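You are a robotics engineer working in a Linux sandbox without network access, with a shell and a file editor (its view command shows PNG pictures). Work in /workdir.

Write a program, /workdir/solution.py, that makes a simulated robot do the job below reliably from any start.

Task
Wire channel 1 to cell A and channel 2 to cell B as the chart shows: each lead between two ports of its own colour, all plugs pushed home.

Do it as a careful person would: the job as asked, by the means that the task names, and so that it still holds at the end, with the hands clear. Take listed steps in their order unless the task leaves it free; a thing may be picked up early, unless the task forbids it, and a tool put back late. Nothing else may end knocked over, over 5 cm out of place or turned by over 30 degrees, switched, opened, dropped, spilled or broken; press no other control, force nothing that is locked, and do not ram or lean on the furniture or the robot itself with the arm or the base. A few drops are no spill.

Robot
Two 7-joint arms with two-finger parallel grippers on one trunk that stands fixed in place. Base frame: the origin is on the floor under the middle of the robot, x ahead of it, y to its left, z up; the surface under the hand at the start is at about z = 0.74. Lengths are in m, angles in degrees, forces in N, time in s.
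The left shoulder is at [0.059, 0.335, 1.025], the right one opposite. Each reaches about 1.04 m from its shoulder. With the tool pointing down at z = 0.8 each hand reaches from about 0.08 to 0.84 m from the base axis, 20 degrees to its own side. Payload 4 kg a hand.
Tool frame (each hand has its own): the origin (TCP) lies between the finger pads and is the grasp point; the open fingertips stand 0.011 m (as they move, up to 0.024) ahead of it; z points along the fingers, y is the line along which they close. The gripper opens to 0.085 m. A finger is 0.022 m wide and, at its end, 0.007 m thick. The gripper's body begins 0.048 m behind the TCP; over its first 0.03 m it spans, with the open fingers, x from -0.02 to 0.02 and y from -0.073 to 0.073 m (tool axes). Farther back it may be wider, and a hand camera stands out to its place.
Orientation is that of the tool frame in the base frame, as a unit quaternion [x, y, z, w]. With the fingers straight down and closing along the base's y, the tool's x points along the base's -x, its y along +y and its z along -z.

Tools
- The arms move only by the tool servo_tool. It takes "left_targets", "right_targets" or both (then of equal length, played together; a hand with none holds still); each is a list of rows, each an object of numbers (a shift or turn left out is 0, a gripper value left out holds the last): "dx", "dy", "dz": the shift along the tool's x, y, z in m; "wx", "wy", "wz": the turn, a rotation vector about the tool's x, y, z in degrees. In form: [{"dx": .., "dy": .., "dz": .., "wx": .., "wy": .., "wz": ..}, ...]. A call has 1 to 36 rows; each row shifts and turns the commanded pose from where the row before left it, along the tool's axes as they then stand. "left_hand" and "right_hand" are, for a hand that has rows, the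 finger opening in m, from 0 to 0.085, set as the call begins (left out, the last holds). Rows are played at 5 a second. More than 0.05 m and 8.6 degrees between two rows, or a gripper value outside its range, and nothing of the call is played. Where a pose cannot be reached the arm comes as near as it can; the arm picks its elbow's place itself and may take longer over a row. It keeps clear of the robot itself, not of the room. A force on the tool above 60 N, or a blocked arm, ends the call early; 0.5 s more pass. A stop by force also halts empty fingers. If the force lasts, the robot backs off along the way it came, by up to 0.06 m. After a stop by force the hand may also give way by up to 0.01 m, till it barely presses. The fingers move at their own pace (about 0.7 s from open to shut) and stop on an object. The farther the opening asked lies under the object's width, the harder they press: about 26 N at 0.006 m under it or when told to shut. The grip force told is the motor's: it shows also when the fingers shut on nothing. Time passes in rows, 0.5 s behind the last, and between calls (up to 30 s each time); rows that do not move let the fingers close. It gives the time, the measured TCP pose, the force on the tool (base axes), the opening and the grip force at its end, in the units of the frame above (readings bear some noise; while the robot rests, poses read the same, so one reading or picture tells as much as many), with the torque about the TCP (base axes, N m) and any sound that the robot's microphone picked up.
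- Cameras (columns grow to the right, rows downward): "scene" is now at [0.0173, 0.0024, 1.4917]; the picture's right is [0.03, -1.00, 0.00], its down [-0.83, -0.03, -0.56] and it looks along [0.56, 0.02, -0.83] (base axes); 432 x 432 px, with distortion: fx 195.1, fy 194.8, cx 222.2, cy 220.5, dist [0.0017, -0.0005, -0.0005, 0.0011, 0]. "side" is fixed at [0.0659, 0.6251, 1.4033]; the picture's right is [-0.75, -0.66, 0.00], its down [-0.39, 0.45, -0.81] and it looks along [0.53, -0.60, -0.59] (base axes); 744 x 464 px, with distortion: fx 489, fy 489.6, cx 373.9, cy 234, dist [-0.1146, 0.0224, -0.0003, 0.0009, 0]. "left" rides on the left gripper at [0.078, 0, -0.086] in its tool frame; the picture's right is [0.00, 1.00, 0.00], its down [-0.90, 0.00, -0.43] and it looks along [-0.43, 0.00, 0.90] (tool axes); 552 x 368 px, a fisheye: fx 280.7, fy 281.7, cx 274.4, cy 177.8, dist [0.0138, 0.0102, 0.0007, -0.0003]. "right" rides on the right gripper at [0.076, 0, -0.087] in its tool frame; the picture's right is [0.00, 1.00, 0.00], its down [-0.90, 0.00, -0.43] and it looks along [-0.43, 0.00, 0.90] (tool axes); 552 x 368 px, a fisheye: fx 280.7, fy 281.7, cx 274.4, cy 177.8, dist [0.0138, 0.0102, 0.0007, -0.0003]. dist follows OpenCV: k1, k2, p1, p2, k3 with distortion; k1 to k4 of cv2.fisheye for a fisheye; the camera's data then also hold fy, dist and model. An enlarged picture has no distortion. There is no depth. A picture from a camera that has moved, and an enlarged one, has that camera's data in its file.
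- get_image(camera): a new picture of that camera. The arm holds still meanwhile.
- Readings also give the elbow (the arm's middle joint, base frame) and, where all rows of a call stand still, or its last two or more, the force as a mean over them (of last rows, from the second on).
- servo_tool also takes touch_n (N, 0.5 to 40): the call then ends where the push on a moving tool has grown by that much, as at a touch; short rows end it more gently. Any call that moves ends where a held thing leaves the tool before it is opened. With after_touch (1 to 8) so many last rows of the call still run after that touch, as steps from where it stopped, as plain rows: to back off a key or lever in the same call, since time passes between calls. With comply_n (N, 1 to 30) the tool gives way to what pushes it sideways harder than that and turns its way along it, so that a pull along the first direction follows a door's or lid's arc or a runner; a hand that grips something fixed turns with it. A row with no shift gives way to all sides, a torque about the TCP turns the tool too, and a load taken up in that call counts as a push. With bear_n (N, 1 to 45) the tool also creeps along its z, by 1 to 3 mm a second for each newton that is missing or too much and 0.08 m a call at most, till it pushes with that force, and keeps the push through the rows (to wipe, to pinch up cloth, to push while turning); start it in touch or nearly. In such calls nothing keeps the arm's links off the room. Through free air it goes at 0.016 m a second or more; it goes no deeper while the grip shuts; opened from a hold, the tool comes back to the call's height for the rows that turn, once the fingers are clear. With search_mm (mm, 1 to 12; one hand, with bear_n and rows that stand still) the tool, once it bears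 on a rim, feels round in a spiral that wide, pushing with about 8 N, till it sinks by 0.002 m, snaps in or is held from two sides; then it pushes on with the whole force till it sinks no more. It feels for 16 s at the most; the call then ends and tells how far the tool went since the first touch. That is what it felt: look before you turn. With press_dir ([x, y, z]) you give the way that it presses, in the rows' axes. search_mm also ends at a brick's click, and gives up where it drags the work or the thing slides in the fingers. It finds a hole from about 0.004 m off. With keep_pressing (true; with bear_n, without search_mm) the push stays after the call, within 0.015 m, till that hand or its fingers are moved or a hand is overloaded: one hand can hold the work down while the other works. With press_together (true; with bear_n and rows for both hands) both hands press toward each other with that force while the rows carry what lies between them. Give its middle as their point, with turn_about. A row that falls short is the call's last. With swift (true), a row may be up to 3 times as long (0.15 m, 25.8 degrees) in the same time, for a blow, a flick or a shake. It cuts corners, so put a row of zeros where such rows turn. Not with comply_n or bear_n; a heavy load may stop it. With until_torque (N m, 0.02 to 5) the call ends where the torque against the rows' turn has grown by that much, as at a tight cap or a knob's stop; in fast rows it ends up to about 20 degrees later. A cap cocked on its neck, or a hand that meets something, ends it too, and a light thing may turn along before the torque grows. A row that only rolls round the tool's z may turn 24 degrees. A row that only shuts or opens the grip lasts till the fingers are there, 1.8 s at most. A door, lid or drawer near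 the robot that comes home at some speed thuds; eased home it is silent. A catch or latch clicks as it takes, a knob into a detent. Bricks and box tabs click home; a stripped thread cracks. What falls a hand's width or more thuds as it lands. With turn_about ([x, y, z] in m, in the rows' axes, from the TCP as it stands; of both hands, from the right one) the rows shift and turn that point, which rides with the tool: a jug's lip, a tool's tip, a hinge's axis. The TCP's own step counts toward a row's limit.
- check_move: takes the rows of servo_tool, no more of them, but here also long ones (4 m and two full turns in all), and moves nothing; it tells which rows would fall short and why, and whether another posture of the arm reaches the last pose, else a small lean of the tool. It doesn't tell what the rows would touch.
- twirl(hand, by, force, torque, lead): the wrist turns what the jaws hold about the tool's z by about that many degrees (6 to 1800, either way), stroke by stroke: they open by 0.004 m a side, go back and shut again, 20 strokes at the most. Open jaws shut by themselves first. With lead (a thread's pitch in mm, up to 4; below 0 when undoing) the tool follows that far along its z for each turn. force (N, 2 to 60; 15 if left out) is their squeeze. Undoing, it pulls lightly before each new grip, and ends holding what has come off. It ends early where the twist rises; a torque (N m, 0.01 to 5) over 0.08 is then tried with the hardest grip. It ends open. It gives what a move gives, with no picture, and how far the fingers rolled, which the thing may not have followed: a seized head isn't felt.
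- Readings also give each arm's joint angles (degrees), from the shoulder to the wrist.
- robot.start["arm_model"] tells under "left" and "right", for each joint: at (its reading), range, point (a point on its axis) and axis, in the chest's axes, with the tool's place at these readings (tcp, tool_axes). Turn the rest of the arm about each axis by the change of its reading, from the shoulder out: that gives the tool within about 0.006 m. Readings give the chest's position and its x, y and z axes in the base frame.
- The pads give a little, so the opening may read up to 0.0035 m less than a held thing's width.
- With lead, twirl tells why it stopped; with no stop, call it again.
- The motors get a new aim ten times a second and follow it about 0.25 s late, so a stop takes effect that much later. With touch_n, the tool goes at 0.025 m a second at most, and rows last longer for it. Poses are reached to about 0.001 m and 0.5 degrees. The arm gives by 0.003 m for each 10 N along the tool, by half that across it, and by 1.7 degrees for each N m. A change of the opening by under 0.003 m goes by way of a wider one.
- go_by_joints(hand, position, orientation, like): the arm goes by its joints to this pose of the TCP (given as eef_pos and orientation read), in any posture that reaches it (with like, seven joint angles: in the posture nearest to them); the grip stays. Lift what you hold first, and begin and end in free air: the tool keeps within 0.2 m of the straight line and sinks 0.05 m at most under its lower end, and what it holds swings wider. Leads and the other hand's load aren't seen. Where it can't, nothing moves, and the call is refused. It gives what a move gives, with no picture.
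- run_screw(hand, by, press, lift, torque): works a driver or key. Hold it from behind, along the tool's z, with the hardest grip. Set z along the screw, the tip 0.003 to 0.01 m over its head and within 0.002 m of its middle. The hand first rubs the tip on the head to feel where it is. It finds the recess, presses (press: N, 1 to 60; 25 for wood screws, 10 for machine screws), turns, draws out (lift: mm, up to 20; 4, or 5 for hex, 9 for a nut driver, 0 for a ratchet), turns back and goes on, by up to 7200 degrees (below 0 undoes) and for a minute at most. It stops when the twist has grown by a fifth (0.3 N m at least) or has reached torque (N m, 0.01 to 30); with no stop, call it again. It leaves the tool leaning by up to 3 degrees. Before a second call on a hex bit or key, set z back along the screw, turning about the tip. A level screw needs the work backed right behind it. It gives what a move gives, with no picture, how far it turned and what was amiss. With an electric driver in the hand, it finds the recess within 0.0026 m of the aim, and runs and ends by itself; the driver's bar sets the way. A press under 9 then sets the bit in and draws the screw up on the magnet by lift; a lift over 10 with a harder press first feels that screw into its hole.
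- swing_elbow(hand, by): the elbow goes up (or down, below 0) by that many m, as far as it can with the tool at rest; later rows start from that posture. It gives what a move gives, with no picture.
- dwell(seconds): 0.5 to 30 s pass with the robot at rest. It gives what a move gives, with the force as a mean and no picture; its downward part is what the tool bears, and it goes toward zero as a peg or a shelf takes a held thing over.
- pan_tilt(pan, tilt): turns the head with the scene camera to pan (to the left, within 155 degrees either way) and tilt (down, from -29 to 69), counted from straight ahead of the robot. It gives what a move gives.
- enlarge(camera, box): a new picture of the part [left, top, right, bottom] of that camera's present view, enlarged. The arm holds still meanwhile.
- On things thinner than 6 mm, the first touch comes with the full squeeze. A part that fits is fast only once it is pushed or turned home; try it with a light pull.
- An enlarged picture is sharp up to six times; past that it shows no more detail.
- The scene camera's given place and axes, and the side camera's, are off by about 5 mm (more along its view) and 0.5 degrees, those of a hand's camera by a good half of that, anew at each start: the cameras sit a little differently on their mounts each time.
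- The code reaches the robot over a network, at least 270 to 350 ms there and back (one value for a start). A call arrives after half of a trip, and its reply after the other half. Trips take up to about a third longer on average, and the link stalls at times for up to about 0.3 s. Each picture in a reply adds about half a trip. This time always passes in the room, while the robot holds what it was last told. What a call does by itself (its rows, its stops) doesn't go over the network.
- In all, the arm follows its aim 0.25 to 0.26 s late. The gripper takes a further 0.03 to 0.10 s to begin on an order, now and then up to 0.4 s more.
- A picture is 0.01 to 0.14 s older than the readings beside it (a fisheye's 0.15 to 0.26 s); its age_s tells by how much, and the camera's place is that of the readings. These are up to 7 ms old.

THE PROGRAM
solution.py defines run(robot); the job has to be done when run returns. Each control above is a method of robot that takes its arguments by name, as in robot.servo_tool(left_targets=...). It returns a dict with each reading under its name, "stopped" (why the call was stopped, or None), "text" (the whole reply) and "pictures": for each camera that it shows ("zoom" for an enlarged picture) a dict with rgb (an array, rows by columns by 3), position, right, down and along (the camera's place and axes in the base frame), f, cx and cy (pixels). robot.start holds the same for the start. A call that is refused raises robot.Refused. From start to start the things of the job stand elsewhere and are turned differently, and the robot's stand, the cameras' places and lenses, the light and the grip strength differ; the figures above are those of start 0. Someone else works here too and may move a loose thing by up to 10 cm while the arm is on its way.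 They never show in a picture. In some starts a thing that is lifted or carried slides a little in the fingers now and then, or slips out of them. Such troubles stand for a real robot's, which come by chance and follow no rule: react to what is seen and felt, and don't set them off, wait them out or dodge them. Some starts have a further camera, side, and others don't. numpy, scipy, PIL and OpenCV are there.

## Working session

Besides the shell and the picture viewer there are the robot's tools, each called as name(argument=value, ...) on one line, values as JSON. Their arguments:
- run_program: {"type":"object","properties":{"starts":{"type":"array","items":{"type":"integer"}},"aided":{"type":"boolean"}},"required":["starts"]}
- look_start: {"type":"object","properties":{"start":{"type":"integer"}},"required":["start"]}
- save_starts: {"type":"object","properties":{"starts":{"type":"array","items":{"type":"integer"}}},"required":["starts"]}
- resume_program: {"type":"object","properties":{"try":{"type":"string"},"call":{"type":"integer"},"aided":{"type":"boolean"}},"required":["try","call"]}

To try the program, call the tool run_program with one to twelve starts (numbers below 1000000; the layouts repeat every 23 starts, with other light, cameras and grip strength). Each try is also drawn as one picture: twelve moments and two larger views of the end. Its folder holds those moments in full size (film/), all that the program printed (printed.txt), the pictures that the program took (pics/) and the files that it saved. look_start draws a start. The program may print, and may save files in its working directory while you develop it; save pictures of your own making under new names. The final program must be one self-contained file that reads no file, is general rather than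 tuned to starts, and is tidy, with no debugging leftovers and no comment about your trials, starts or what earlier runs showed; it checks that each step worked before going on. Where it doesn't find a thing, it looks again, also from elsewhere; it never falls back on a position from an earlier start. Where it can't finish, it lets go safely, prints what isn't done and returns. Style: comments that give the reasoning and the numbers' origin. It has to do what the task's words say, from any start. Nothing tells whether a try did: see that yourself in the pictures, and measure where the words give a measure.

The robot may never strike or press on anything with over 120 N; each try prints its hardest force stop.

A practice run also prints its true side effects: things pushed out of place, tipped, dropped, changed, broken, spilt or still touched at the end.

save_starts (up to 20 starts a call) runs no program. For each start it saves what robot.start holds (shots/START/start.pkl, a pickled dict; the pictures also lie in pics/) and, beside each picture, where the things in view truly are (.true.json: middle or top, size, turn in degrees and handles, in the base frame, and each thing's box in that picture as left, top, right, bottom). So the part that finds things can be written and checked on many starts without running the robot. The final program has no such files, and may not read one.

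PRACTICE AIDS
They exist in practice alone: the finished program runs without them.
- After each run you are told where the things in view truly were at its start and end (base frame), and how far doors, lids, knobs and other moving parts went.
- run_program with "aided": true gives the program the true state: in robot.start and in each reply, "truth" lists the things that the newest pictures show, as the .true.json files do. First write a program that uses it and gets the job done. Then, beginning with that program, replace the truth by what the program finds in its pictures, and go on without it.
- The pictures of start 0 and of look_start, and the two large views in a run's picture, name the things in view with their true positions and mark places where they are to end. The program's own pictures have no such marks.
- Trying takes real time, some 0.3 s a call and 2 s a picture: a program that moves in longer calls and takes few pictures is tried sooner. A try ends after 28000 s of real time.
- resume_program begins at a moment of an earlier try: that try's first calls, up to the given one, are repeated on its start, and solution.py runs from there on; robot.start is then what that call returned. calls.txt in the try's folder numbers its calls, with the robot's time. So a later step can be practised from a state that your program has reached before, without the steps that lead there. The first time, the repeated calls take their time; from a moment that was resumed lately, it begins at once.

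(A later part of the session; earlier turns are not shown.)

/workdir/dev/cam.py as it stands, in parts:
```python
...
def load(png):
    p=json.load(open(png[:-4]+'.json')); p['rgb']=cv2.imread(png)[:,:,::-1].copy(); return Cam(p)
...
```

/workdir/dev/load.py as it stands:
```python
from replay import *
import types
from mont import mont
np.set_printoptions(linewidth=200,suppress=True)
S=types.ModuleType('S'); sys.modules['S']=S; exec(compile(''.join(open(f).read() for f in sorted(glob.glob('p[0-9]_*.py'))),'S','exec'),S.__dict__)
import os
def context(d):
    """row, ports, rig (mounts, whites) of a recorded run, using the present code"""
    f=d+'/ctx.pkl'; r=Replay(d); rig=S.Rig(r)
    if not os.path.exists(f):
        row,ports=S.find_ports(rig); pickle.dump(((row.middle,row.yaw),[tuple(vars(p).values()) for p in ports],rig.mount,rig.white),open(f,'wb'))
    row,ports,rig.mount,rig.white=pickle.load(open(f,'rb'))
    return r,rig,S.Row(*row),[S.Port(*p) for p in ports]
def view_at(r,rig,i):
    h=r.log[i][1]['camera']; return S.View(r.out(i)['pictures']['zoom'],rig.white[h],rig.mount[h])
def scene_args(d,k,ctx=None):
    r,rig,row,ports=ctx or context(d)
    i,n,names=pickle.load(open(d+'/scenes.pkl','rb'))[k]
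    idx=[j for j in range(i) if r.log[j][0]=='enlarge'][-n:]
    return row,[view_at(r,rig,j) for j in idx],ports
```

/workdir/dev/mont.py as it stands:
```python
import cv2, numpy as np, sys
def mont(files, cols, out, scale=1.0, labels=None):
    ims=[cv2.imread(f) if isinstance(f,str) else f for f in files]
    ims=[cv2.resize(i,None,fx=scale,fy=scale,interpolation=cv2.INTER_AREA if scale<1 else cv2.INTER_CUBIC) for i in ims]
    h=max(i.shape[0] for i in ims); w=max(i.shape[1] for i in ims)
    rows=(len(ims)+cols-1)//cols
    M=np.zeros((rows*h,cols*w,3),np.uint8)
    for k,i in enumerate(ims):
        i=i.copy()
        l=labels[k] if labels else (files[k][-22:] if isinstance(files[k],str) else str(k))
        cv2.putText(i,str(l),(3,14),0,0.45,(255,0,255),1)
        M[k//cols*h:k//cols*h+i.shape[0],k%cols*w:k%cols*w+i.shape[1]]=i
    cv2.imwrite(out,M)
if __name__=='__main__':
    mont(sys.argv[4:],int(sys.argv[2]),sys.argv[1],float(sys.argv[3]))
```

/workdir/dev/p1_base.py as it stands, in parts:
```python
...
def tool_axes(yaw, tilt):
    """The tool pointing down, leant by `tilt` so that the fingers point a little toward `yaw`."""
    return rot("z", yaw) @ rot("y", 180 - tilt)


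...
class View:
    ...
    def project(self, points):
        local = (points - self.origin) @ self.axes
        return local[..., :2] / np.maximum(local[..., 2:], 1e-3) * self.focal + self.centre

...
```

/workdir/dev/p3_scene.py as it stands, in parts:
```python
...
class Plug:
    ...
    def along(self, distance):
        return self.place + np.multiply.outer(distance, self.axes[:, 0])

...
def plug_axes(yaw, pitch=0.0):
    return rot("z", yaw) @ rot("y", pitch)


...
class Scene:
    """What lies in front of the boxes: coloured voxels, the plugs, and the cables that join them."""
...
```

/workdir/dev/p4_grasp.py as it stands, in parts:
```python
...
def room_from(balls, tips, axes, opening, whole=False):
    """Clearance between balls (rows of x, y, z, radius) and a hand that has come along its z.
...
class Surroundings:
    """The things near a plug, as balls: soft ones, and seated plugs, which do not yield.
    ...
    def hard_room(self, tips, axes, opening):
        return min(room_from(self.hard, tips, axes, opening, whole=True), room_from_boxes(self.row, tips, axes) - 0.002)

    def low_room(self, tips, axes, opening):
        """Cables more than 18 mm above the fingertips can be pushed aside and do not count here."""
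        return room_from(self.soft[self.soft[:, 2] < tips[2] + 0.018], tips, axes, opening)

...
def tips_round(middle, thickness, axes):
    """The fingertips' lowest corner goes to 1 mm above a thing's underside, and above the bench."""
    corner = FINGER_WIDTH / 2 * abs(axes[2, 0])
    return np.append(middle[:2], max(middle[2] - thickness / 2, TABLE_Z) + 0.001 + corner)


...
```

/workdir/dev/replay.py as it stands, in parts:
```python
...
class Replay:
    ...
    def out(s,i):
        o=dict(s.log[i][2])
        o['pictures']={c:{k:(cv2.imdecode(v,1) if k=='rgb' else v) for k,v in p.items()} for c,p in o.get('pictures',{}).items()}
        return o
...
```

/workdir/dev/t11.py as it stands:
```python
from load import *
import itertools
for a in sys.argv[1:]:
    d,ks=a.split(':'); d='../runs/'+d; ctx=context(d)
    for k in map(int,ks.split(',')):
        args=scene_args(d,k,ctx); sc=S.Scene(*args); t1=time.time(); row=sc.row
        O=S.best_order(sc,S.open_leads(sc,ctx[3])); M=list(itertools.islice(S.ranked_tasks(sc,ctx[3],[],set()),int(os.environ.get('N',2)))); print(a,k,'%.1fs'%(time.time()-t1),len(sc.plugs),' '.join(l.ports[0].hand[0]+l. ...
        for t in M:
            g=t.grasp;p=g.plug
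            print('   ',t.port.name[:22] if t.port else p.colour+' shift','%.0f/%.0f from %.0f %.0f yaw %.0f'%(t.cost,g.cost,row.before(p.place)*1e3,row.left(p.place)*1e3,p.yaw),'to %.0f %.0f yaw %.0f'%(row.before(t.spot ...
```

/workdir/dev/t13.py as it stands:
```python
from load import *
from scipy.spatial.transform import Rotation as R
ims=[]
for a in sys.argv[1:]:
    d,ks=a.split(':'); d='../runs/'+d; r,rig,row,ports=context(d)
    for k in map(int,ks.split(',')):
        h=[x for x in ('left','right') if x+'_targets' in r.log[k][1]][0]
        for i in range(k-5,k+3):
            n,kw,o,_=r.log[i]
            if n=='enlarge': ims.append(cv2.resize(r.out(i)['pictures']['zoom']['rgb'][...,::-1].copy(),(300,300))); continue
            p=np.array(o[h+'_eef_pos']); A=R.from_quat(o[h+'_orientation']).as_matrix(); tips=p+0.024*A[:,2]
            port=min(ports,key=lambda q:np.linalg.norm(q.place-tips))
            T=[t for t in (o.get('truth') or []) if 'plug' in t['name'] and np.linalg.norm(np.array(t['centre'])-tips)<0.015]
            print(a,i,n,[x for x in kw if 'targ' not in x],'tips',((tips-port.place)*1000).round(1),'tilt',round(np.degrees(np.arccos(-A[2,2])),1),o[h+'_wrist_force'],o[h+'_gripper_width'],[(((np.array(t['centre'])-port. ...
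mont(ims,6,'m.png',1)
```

```bash
cd /workdir/dev; export OMP_NUM_THREADS=1 OPENBLAS_NUM_THREADS=1; grep -A9 -E "^S(2|6|9|10|37) " ../runs/012_start29/notes.txt | grep -vE "^--" | cut -c1-200; echo; grep -A8 -E "^S(8|20) " ../runs/012_start32/notes.txt | cut -c1-200; cat t15.py; python3 - <<'E'
from load import *
for d,rs in (('012_start29',[(75,110),(160,178)]),):
    r=Replay('../runs/'+d)
    for a,b in rs:
        print([(i,r.log[i][0][:3]+('B' if 'bear_n' in r.log[i][1] else '')) for i in range(a,b) if r.log[i][0]=='enlarge' or 'bear_n' in r.log[i][1]])
E
```

```text
S2 call 73 plugs 12 sure 12 seated 1 paired 12
T red ch1  left from 206 36 z6 yaw 83 p-0  cost 0/0 tilt 18 open 26 entry [-3. -0.] back 0 stalk 0
  grip [-0.6 -0.5  0.7] 0.012
  ref [ 1.9 -0.3  0. ] 0.15 own 0.91 others 0.01
  held [0.3 0.7 0.4] pitch -0.8 1.9 0.26
  in [ 7.7 -5.3 -1.6] [0.0068, -0.003, -0.0003] None [-6.5  0.6  1.7] 189.3
  held [1.  0.9 1.3] pitch 1.1 1.9 0.24
  in [ 1.9 -4.3 -2.6] [0.0031, -0.0048, 0.0005] None [-7.8 -0.4  1.7] 212.1
  ! the pin did not find its hole
S3 call 107 plugs 12 sure 12 seated 1 paired 12
S6 call 164 plugs 12 sure 12 seated 1 paired 12
T red ch1  left from 66 116 z9 yaw -18 p4  cost 5/5 tilt 24 open 26 entry [-13.  -0.] back 0 stalk 0
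  grip [-0.4  0.9 -0.5] 0.0117
  ref [-2.1  0.6 -0. ] 0.19 own 0.88 others 0.08
  held [-1.   0.9 -2.1] pitch 4.0 -22.1 0.34
  in [22.4  2.7 -6.4] [0.0018, 0.0032, -0.003] None [-7.7 -2.3  1.3] 390.4
  ! the plug fell out of its port
S7 call 194 plugs 12 sure 12 seated 1 paired 12
  unreachable 178 16
T red shift  left from -29 158 z5 yaw 2 p-0 to 75 148 yaw -0 cost 18/4 tilt 8 open 18 entry [-55.   0.] back 0 stalk 30
S9 call 233 plugs 12 sure 12 seated 1 paired 12
T red ch1  left from 38 143 z5 yaw -12 p-5  cost 0/0 tilt 23 open 26 entry [-3. -0.] back 0 stalk 0
  grip [ 0.1 -1.2  0.7] 0.0122
  ref [2.5 1.1 0. ] 0.19 own 0.9 others 0.02
  held [1.8 0.9 2.3] pitch 9.0 -2.3 0.18
  in [ 9.2 -2.2  1.5] [0.0007, -0.0014, 0.0027] None [-8.9  2.4 -2. ] 529.1
  ! the plug fell out of its port
S10 call 261 plugs 12 sure 12 seated 1 paired 12
T red ch1  left from 30 129 z6 yaw -17 p-0  cost 3/3 tilt 18 open 17 entry [0. 0.] back 0 stalk 0
  grip [ 0.4 -0.9  1. ] 0.0122
  ref [0.4 0.9 0. ] 0.3 own 0.76 others 0.04
  held [0.9 1.3 1.1] pitch -1.2 14.3 0.16
  in [13.6 -2.3  1.7] [0.0018, -0.0022, 0.0027] None [-8.2 -1.2  2.4] 597.6
  ! the plug fell out of its port
S11 call 291 plugs 12 sure 12 seated 1 paired 12
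T red shift  left from -12 244 z18 yaw 10 p-0 to 75 314 yaw -0 cost 19/6 tilt 0 open 18 entry [-80.  -0.] back 0 stalk 55
  grip [ 0.7 -1.2  1.3] 0.0019
S37 call 885 plugs 12 sure 12 seated 10 paired 12
T red ch1  left from 104 271 z6 yaw -35 p18  cost 2/2 tilt 10 open 26 entry [-12.  -0.] back 8 stalk 0
  grip [-0.4  0.  -0.3] 0.0122
  ref [7.1 1.2 0. ] 0.16 own 0.93 others 0.0
  held [1.  1.2 2.4] pitch -5.6 -14.3 0.17
  in [32.9 -3.9 -6. ] [0.0258, -0.0028, -0.0037] None [-5.7 -0.8  0.8] 1890.0
  ! the plug fell out of its port
S38 call 911 plugs 12 sure 12 seated 10 paired 12
T red ch1  left from 26 118 z19 yaw -19 p-19  cost 0/0 tilt 37 open 26 entry [-3.  0.] back 0 stalk 0
  grip [-0.4 -0.9 -1. ] 0.0123

S8 call 233 plugs 12 sure 12 seated 7 paired 12
T green cell B  right from 88 -251 z6 yaw -51 p-0  cost 22/22 tilt 28 open 26 entry [0. 0.] back 30 stalk 0
  grip [-1.   0.8  0.1] 0.012
  ref [1.5 1.6 0. ] 0.09 own 0.74 others 0.12
  held [0.4 1.  0.7] pitch -1.4 3.9 0.26
  in [16.1 -0.6  0.1] [0.0099, -0.0003, 0.0023] None [-2.5  0.6  0.8] 501.6
  in [16.4 -0.3 -0.1] None None [-21.9  -4.7   6.7] 507.7
S9 call 262 plugs 12 sure 12 seated 8 paired 12
T yellow ch1  left from 47 72 z6 yaw 21 p-0  cost 4/3 tilt 18 open 26 entry [ -3. -28.] back 0 stalk 0
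--
S20 call 498 plugs 12 sure 12 seated 12 paired 12
T green cell B PUSH right from 17 -191 z46 yaw -0 p-0  cost 28/28 tilt 18 open 26 entry [-3.  0.] back 30 stalk 0
  grip [-0.9  0.2  0.3] 0.0119
  in [16.9 -0.4  0.6] None None [-19.8   0.4   8.3] 979.2
S21 call 517 plugs 12 sure 12 seated 12 paired 12
gaps [0.3, 0.4, 0.1, 0.1, -0.7, 0.4, -0.0, -0.3, 0.3, 1.6, 0.4, -0.7]
All twelve plugs are home.
from load import *
ims=[]
for a in sys.argv[1:]:
    d,ks=a.split(':'); r=Replay('../runs/'+d)
    for k in map(int,ks.split(',')):
        while r.log[k][0]!='enlarge': k+=1
        im=r.out(k)['pictures']['zoom']['rgb'][...,::-1].copy(); ims.append(cv2.resize(im,(int(380*im.shape[1]/im.shape[0]),380)))
mont(ims,4,'m.png',1)
[(79, 'enl'), (81, 'enl'), (86, 'serB'), (88, 'enl'), (91, 'serB'), (99, 'enl'), (100, 'enl'), (102, 'enl'), (103, 'enl'), (105, 'enl'), (106, 'enl')]
[(160, 'enl'), (162, 'enl'), (163, 'enl'), (171, 'enl'), (173, 'enl')]
```

```bash
cd /workdir/dev; export OMP_NUM_THREADS=1 OPENBLAS_NUM_THREADS=1; python3 t13.py 012_start29:86 2>&1 | cut -c1-220; python3 - <<'E'
from load import *
r=Replay('../runs/012_start29')
B=[i for i,l in enumerate(r.log) if 'bear_n' in l[1]]
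print(B[:10])
for i in B[:7]: print(i, r.log[i][2]['text'][:100] if 0 else [ (k,v) for k,v in r.log[i][2].items() if k in('stopped','heard','t')], r.log[i][2]['text'].split('\n')[0][:300])
r,rig,row,ports=context('../runs/012_start29')
for p in ports: print(p.name,p.place.round(4))
E
python3 t15.py 012_start29:81,88,99,102,173,242,270,894; python3 mont.py m2.png 2 0.9 ../runs/012_start29/scene0{1,2,3,6}.png
```

```text
012_start29:86 82 servo_tool [] tips [-44.7  -0.8  -1. ] tilt 18.2 [-1.2, -0.1, 0.5] 0.012 [(array([-46.1,  -0.9,   0. ]), 89)]
012_start29:86 83 servo_tool [] tips [-44.1  -0.8  -1.6] tilt 17.9 [-1.1, -1.4, -0.2] 0.012 [(array([-45.1,  -0.9,   0. ]), 89)]
012_start29:86 84 servo_tool [] tips [-43.6   0.7  -1.3] tilt 18.1 [-1.8, -0.5, -0.2] 0.012 [(array([-45.1,   0.1,   0. ]), 89)]
012_start29:86 85 servo_tool [] tips [-43.6  -0.4  -0.8] tilt 17.9 [-2.4, -0.1, 0.2] 0.012 [(array([-44.1,  -0.9,   0. ]), 89)]
012_start29:86 86 servo_tool ['bear_n', 'press_dir', 'search_mm'] tips [-31.1  -5.   -0.9] tilt 15.1 [-6.5, 0.6, 1.7] 0.012 [(array([-32.1,  -4.9,   0. ]), 92)]
012_start29:86 87 servo_tool [] tips [-48.6  -0.8  -7.5] tilt 18.4 [-0.4, -0.3, -0.5] 0.012 [(array([-50.1,  -0.9,  -6. ]), 88)]
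[60, 86, 91, 178, 245, 275, 403, 430, 533, 537]
60 [('stopped', 'stopped in row 2 (left hand): it sank and bears again, or is held from two sides; the commanded pose is now the measured one'), ('t', 133.8), ('heard', 'snap')] t: 133.8
86 [('stopped', 'stopped in row 2 (left hand): it sank and bears again, or is held from two sides; the commanded pose is now the measured one'), ('t', 189.3)] t: 189.3
91 [('stopped', None), ('t', 212.1)] t: 212.1
178 [('stopped', None), ('t', 390.4)] t: 390.4
245 [('stopped', None), ('t', 529.1)] t: 529.1
275 [('stopped', None), ('t', 597.6)] t: 597.6
403 [('stopped', 'stopped in row 2 (left hand): it sank and bears again, or is held from two sides; the commanded pose is now the measured one'), ('t', 843.7), ('heard', 'snap')] t: 843.7
yellow port of cell A [0.721  0.3198 0.785 ]
red port of cell A [0.721  0.2778 0.785 ]
green port of cell A [0.7211 0.2358 0.785 ]
red port of channel 1 [0.7211 0.1629 0.785 ]
green port of channel 1 [0.7211 0.1209 0.785 ]
yellow port of channel 1 [0.7212 0.0789 0.785 ]
red port of channel 2 [0.7212 0.0123 0.785 ]
green port of channel 2 [ 0.7211 -0.0297  0.785 ]
yellow port of channel 2 [ 0.721  -0.0717  0.785 ]
green port of cell B [ 0.7208 -0.1445  0.785 ]
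yellow port of cell B [ 0.7207 -0.1865  0.785 ]
red port of cell B [ 0.7206 -0.2285  0.785 ]
```

View /workdir/dev/m.png

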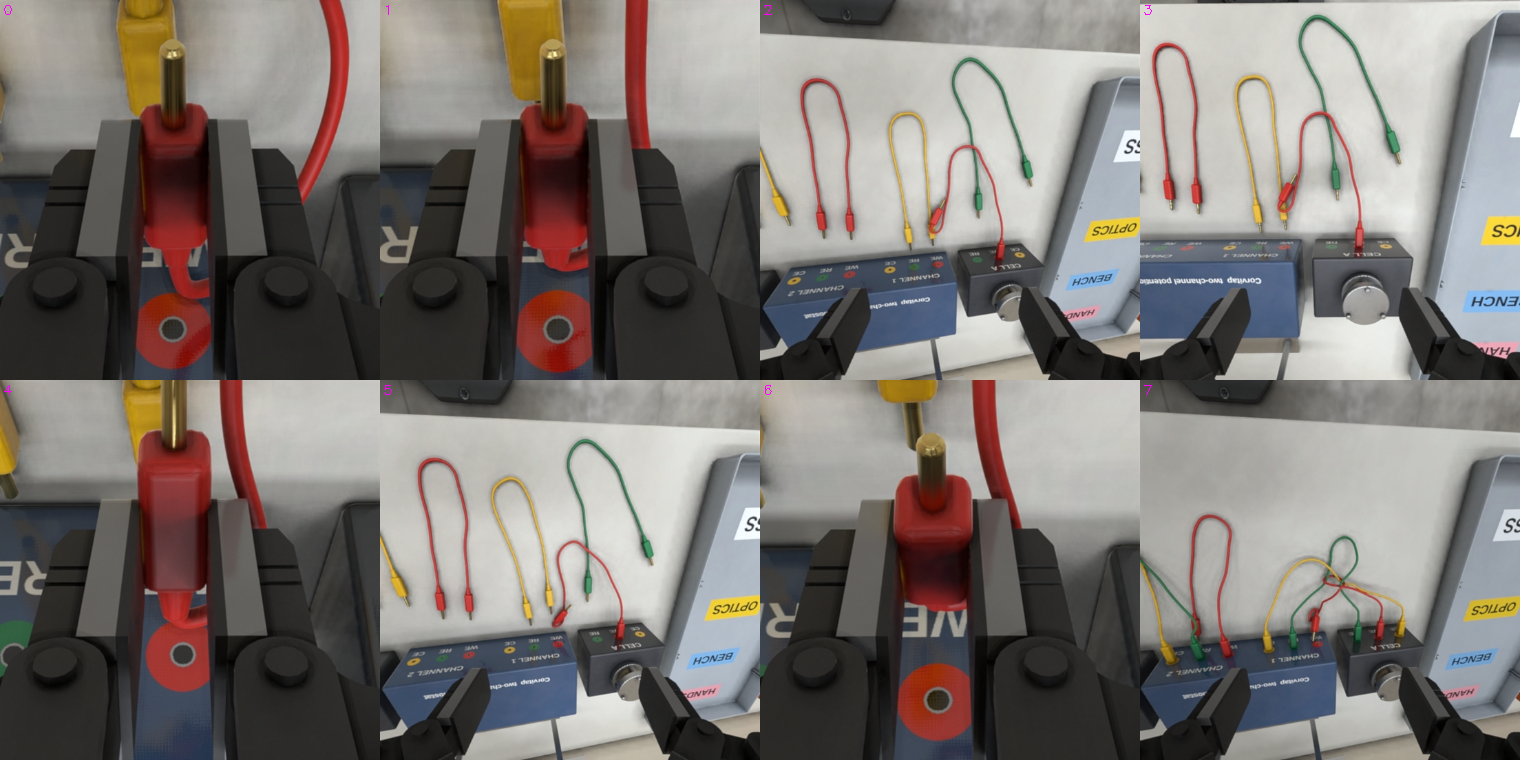

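View /workdir/dev/m2.png

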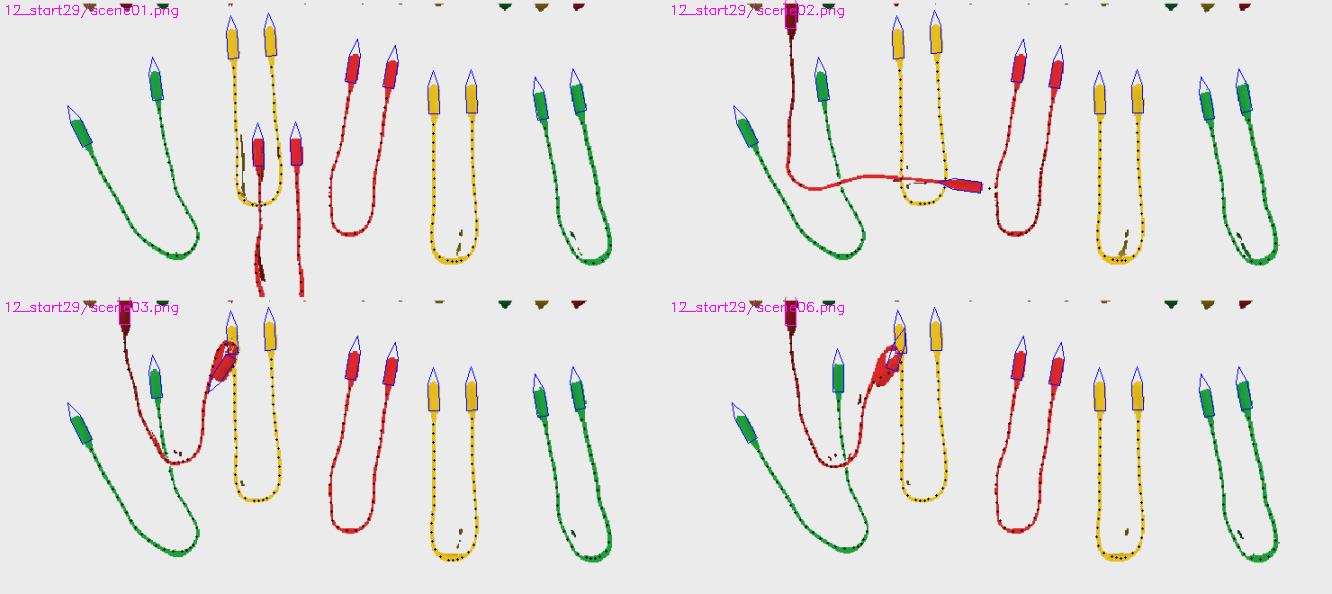

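```bash
cd /workdir/dev; export OMP_NUM_THREADS=1 OPENBLAS_NUM_THREADS=1; python3 - <<'E'
from load import *
r=Replay('../runs/012_start32')
ims=[]
E=[i for i,l in enumerate(r.log) if l[0]=='enlarge']
for k in [i for i in E if 234<i<250]:
    ims.append(cv2.resize(r.out(k)['pictures']['zoom']['rgb'][...,::-1].copy(),(480,480)))
r,rig,row,ports=context('../runs/012_start32')
port=[p for p in ports if p.name=='green port of cell B'][0]
for k in [i for i in E if 500<i<520 and r.log[i][1]['camera']=='right']:
    v=view_at(r,rig,k); c=v.project(port.place-np.array([0.02,0,0])).astype(int); im=r.out(k)['pictures']['zoom']['rgb'][...,::-1]
    ims.append(cv2.resize(im[max(c[1]-90,0):c[1]+90,max(c[0]-90,0):c[0]+90].copy(),(480,480),interpolation=cv2.INTER_CUBIC))
mont(ims,3,'m.png',1)
E
```

```text
(no output)
```

View /workdir/dev/m.png

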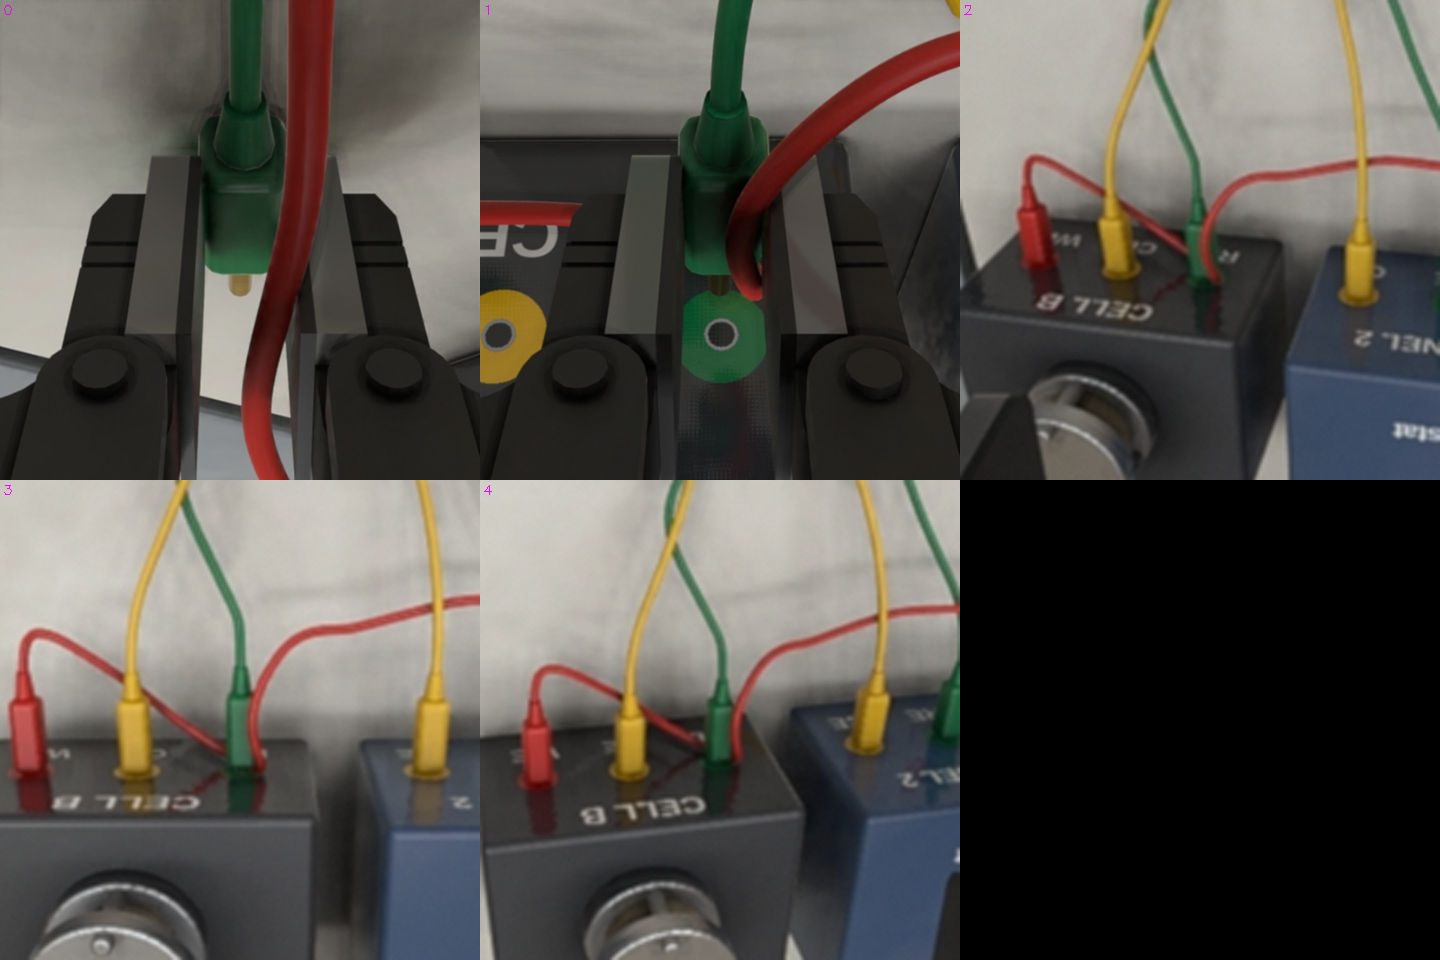

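```bash
cd /workdir/dev; export OMP_NUM_THREADS=1 OPENBLAS_NUM_THREADS=1; N=6 python3 t11.py 012_start32:8; cd ../runs; python3 - <<'E'
import glob,re
# every insertion task: the sequence of pushes
for d in sorted(glob.glob('01[012]_start*')):
    cur=None; out=[]
    for l in open(d+'/notes.txt'):
        if l.startswith('T'): cur=[l[2:].split(' from')[0],[],None]; out.append(cur)
        elif l.startswith('  in'): cur[1].append(('S' if 'snap' in l else 'n')+l.split('[')[1].split()[0])
        elif l.startswith('  ref'): cur[2]=float(l.split()[-1]) if 'others' in l else None
    print(d,[ (c[0][:14],c[1]) for c in out if c[1] and not c[1][-1].startswith('S') and 'PUSH' not in c[0]], 'snapPUSH',[c[1] for c in out if 'PUSH' in c[0] and c[1] and c[1][-1][0]=='S'],'others',[c[2] for c in out if c[2] and c[2]>0.05])
E
cat 01[012]_start*/notes.txt | grep "^  in" | grep snap | awk -F'[' '{split($2,a," "); print int(a[1]*2)/2}' | sort -n | uniq -c | tr '\n' ';'
cd ../dev; python3 mont.py m2.png 2 1 ../runs/012_start32/scene0{0,4,7,8}.png
```

```text
012_start32:8 8 1.5s 12 rG lY rY
    green port of cell B 22/22 from 88 -251 yaw -51  0.026 [0. 0.] stalk 0
    green shift 24/15 from 89 -246 yaw -49 to 105 -266 yaw 0 0.018 [-35. -20.] stalk 10
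    green port of cell B 25/25 from 88 -251 yaw -51  0.026 [0. 0.] stalk 0
    green port of cell B 26/26 from 88 -251 yaw -51  0.026 [-3.  0.] stalk 0
    yellow port of channel 29/3 from 47 72 yaw 20  0.026 [ -3. -28.] stalk 0
    yellow port of channel 29/4 from 47 72 yaw 20  0.026 [ -3. -20.] stalk 0
      1 10.5;      1 14.5;      2 15;      2 15.5;      4 16;      8 16.5;     15 17;     47 17.5;     82 18;     86 18.5;     56 19;     30 19.5;      7 20;      3 20.5;      1 21;      2 22;      1 23.5;Traceback (most recent call last):
  File "<stdin>", line 8, in <module>
TypeError: 'NoneType' object does not support item assignment
```

View /workdir/dev/m2.png

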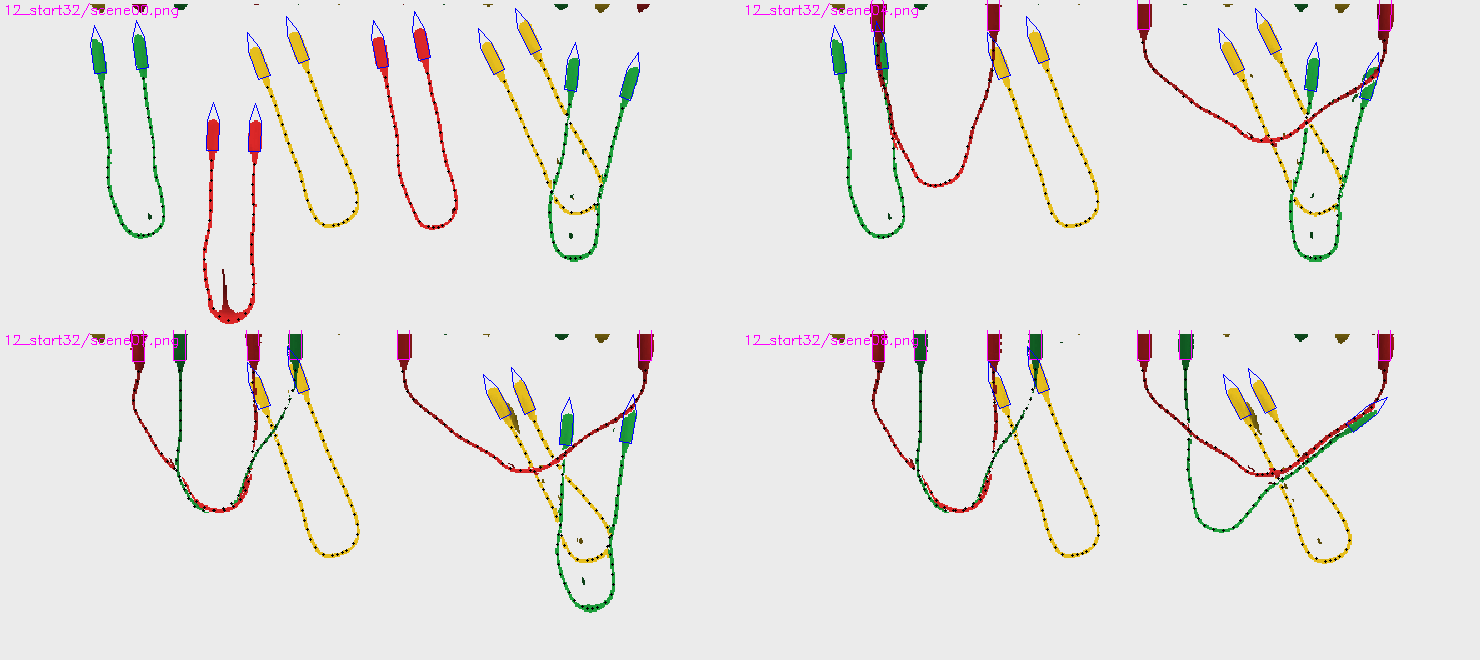

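```bash
cd /workdir/runs; python3 - <<'E'
import glob,re
for d in sorted(glob.glob('01[12]_start*')):
    cur=None; out=[]
    for l in open(d+'/notes.txt'):
        if l.startswith('S'): s=l.split()[0]
        if l.startswith('T'): cur=[s+' '+l[2:].split(' from')[0],[],None]; out.append(cur)
        elif l.startswith('  in'): cur[1].append(('S' if 'snap' in l else 'n')+l.split('[')[1].split()[0])
        elif l.startswith('  ref'): cur[2]=float(l.split()[-1]) if 'others' in l else None
    print(d,[ (c[0][:17],c[1]) for c in out if c[1] and not c[1][-1].startswith('S') and 'PUSH' not in c[0]], 'snapPUSH',[c[1] for c in out if 'PUSH' in c[0] and c[1] and c[1][-1][0]=='S'],'others',[(c[0].split()[0],c[2]) for c in out if c[2] and c[2]>0.05])
E
cd ../dev; export OMP_NUM_THREADS=1 OPENBLAS_NUM_THREADS=1; python3 - <<'E'
from load import *
args=scene_args('../runs/012_start32',8); sc=S.Scene(*args); row=sc.row
p=[p for p in sc.plugs if p.colour=='green' and not p.port][0]
ar=S.Surroundings(sc,p)
b=ar.soft[np.linalg.norm(ar.soft[:,:2]-p.place[:2],axis=1)<0.04]
print((np.column_stack([(b[:,:3]-p.place)@p.axes,b[:,3]])*1000).round().astype(int).tolist())
for tilt in (10,18,28):
  axes=S.plug_axes(p.yaw)@S.tool_axes(0,tilt); tips=S.tips_round(p.along(-0.003),0.012,axes); hand=(axes,0.02)
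  for aside in S.ASIDES:
    over=tips+0.0135*S.UP+aside*axes[:,1]
    print(tilt,aside,round(ar.low_room(tips,*hand)*1e3,1),round(S.room_from(ar.soft,over,*hand)*1e3,1),round(ar.hard_room(over,*hand)*1e3,1),end=' | ')
  print()
E
```

```text
011_start0 [] snapPUSH [] others [('S15', 0.47)]
011_start1 [] snapPUSH [] others []
011_start12 [] snapPUSH [] others []
011_start17 [] snapPUSH [] others []
011_start18 [] snapPUSH [] others []
011_start2 [] snapPUSH [] others []
011_start20 [] snapPUSH [] others []
011_start4 [('S9 yellow cell B ', ['n29.8'])] snapPUSH [] others [('S7', 0.14), ('S13', 0.17)]
011_start7 [] snapPUSH [] others []
011_start8 [] snapPUSH [] others [('S4', 0.24)]
012_start26 [] snapPUSH [] others [('S11', 0.13)]
012_start28 [] snapPUSH [] others []
012_start29 [('S2 red ch1  left', ['n7.7', 'n1.9']), ('S6 red ch1  left', ['n22.4']), ('S9 red ch1  left', ['n9.2']), ('S10 red ch1  left', ['n13.6']), ('S37 red ch1  left', ['n32.9'])] snapPUSH [] others [('S6', 0.08)]
012_start32 [('S8 green cell B  ', ['n16.1', 'n16.4'])] snapPUSH [] others [('S8', 0.12)]
012_start33 [] snapPUSH [] others []
012_start34 [] snapPUSH [] others [('S18', 0.2)]
012_start35 [] snapPUSH [] others []
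012_start36 [] snapPUSH [] others []
012_start37 [] snapPUSH [] others [('S13', 0.2)]
012_start38 [] snapPUSH [] others []
012_start39 [] snapPUSH [] others [('S8', 0.08)]
012_start42 [] snapPUSH [] others []
[[37, 12, 37, 2], [33, 10, 36, 2], [29, 7, 35, 2], [24, 5, 35, 2], [19, 3, 33, 2], [14, 3, 17, 2], [9, 3, 16, 2], [4, 3, 8, 2], [-1, 3, 7, 2], [-6, 4, 7, 2], [-11, 5, 7, 2], [-15, 5, 9, 2], [-20, 6, 9, 2], [-25, 6, 13, 2], [-30, 7, 14, 2], [-35, 7, 14, 2]]
10 0.0 -9.9 -0.3 26.8 | 10 -0.012 -9.9 -0.3 30.7 | 10 0.012 -9.9 -0.3 24.0 | 10 -0.02 -9.9 4.1 36.9 | 10 0.02 -9.9 -0.3 17.8 | 10 -0.028 -9.9 11.9 40.8 | 10 0.028 -9.9 4.0 11.6 | 10 -0.037 -9.9 20.9 40.8 | 10 0.037 -9.9 11.8 4.6 | 
18 0.0 -8.5 -0.2 31.1 | 18 -0.012 -8.5 -0.2 40.4 | 18 0.012 -8.5 -0.2 30.2 | 18 -0.02 -8.5 4.1 42.6 | 18 0.02 -8.5 -0.2 26.8 | 18 -0.028 -8.5 11.9 42.6 | 18 0.028 -8.5 4.0 20.5 | 18 -0.037 -8.5 20.9 42.6 | 18 0.037 -8.5 11.8 14.3 | 
28 0.0 -9.1 0.2 42.7 | 28 -0.012 -9.1 0.2 42.7 | 28 0.012 -9.1 0.2 34.0 | 28 -0.02 -9.1 4.1 42.7 | 28 0.02 -9.1 0.2 31.3 | 28 -0.028 -9.1 11.9 42.7 | 28 0.028 -9.1 4.0 31.1 | 28 -0.037 -9.1 20.9 42.7 | 28 0.037 -9.1 11.6 24.1 | 
```

```bash
cd /workdir/dev; export OMP_NUM_THREADS=1 OPENBLAS_NUM_THREADS=1; cat > t16.py <<'E'
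from load import *
ims=[]
for a in sys.argv[1:]:
    d,ks=a.split(':'); d='../runs/'+d; r=Replay(d); sc=pickle.load(open(d+'/scenes.pkl','rb'))
    for k in map(int,ks.split(',')):
        E=[i for i in range(sc[k][0],sc[k+1][0]) if r.log[i][0]=='enlarge' and r.log[i][1]['box']==S.GRIP_BOX][:2]
        for i in (E+E)[:2]:
            im=cv2.resize(r.out(i)['pictures']['zoom']['rgb'][...,::-1].copy(),(250,250),interpolation=cv2.INTER_AREA)
            cv2.putText(im,'%s:%d'%(d[-7:],k),(5,245),0,0.5,(255,255,255),1); ims.append(im)
mont(ims,6,'m.png',1)
E
python3 t16.py 011_start0:15 011_start4:7,9,13 011_start8:4 012_start26:11 012_start32:8 012_start34:18 012_start37:13 012_start39:8 012_start29:6 012_start28:3
```

```text
(no output)
```

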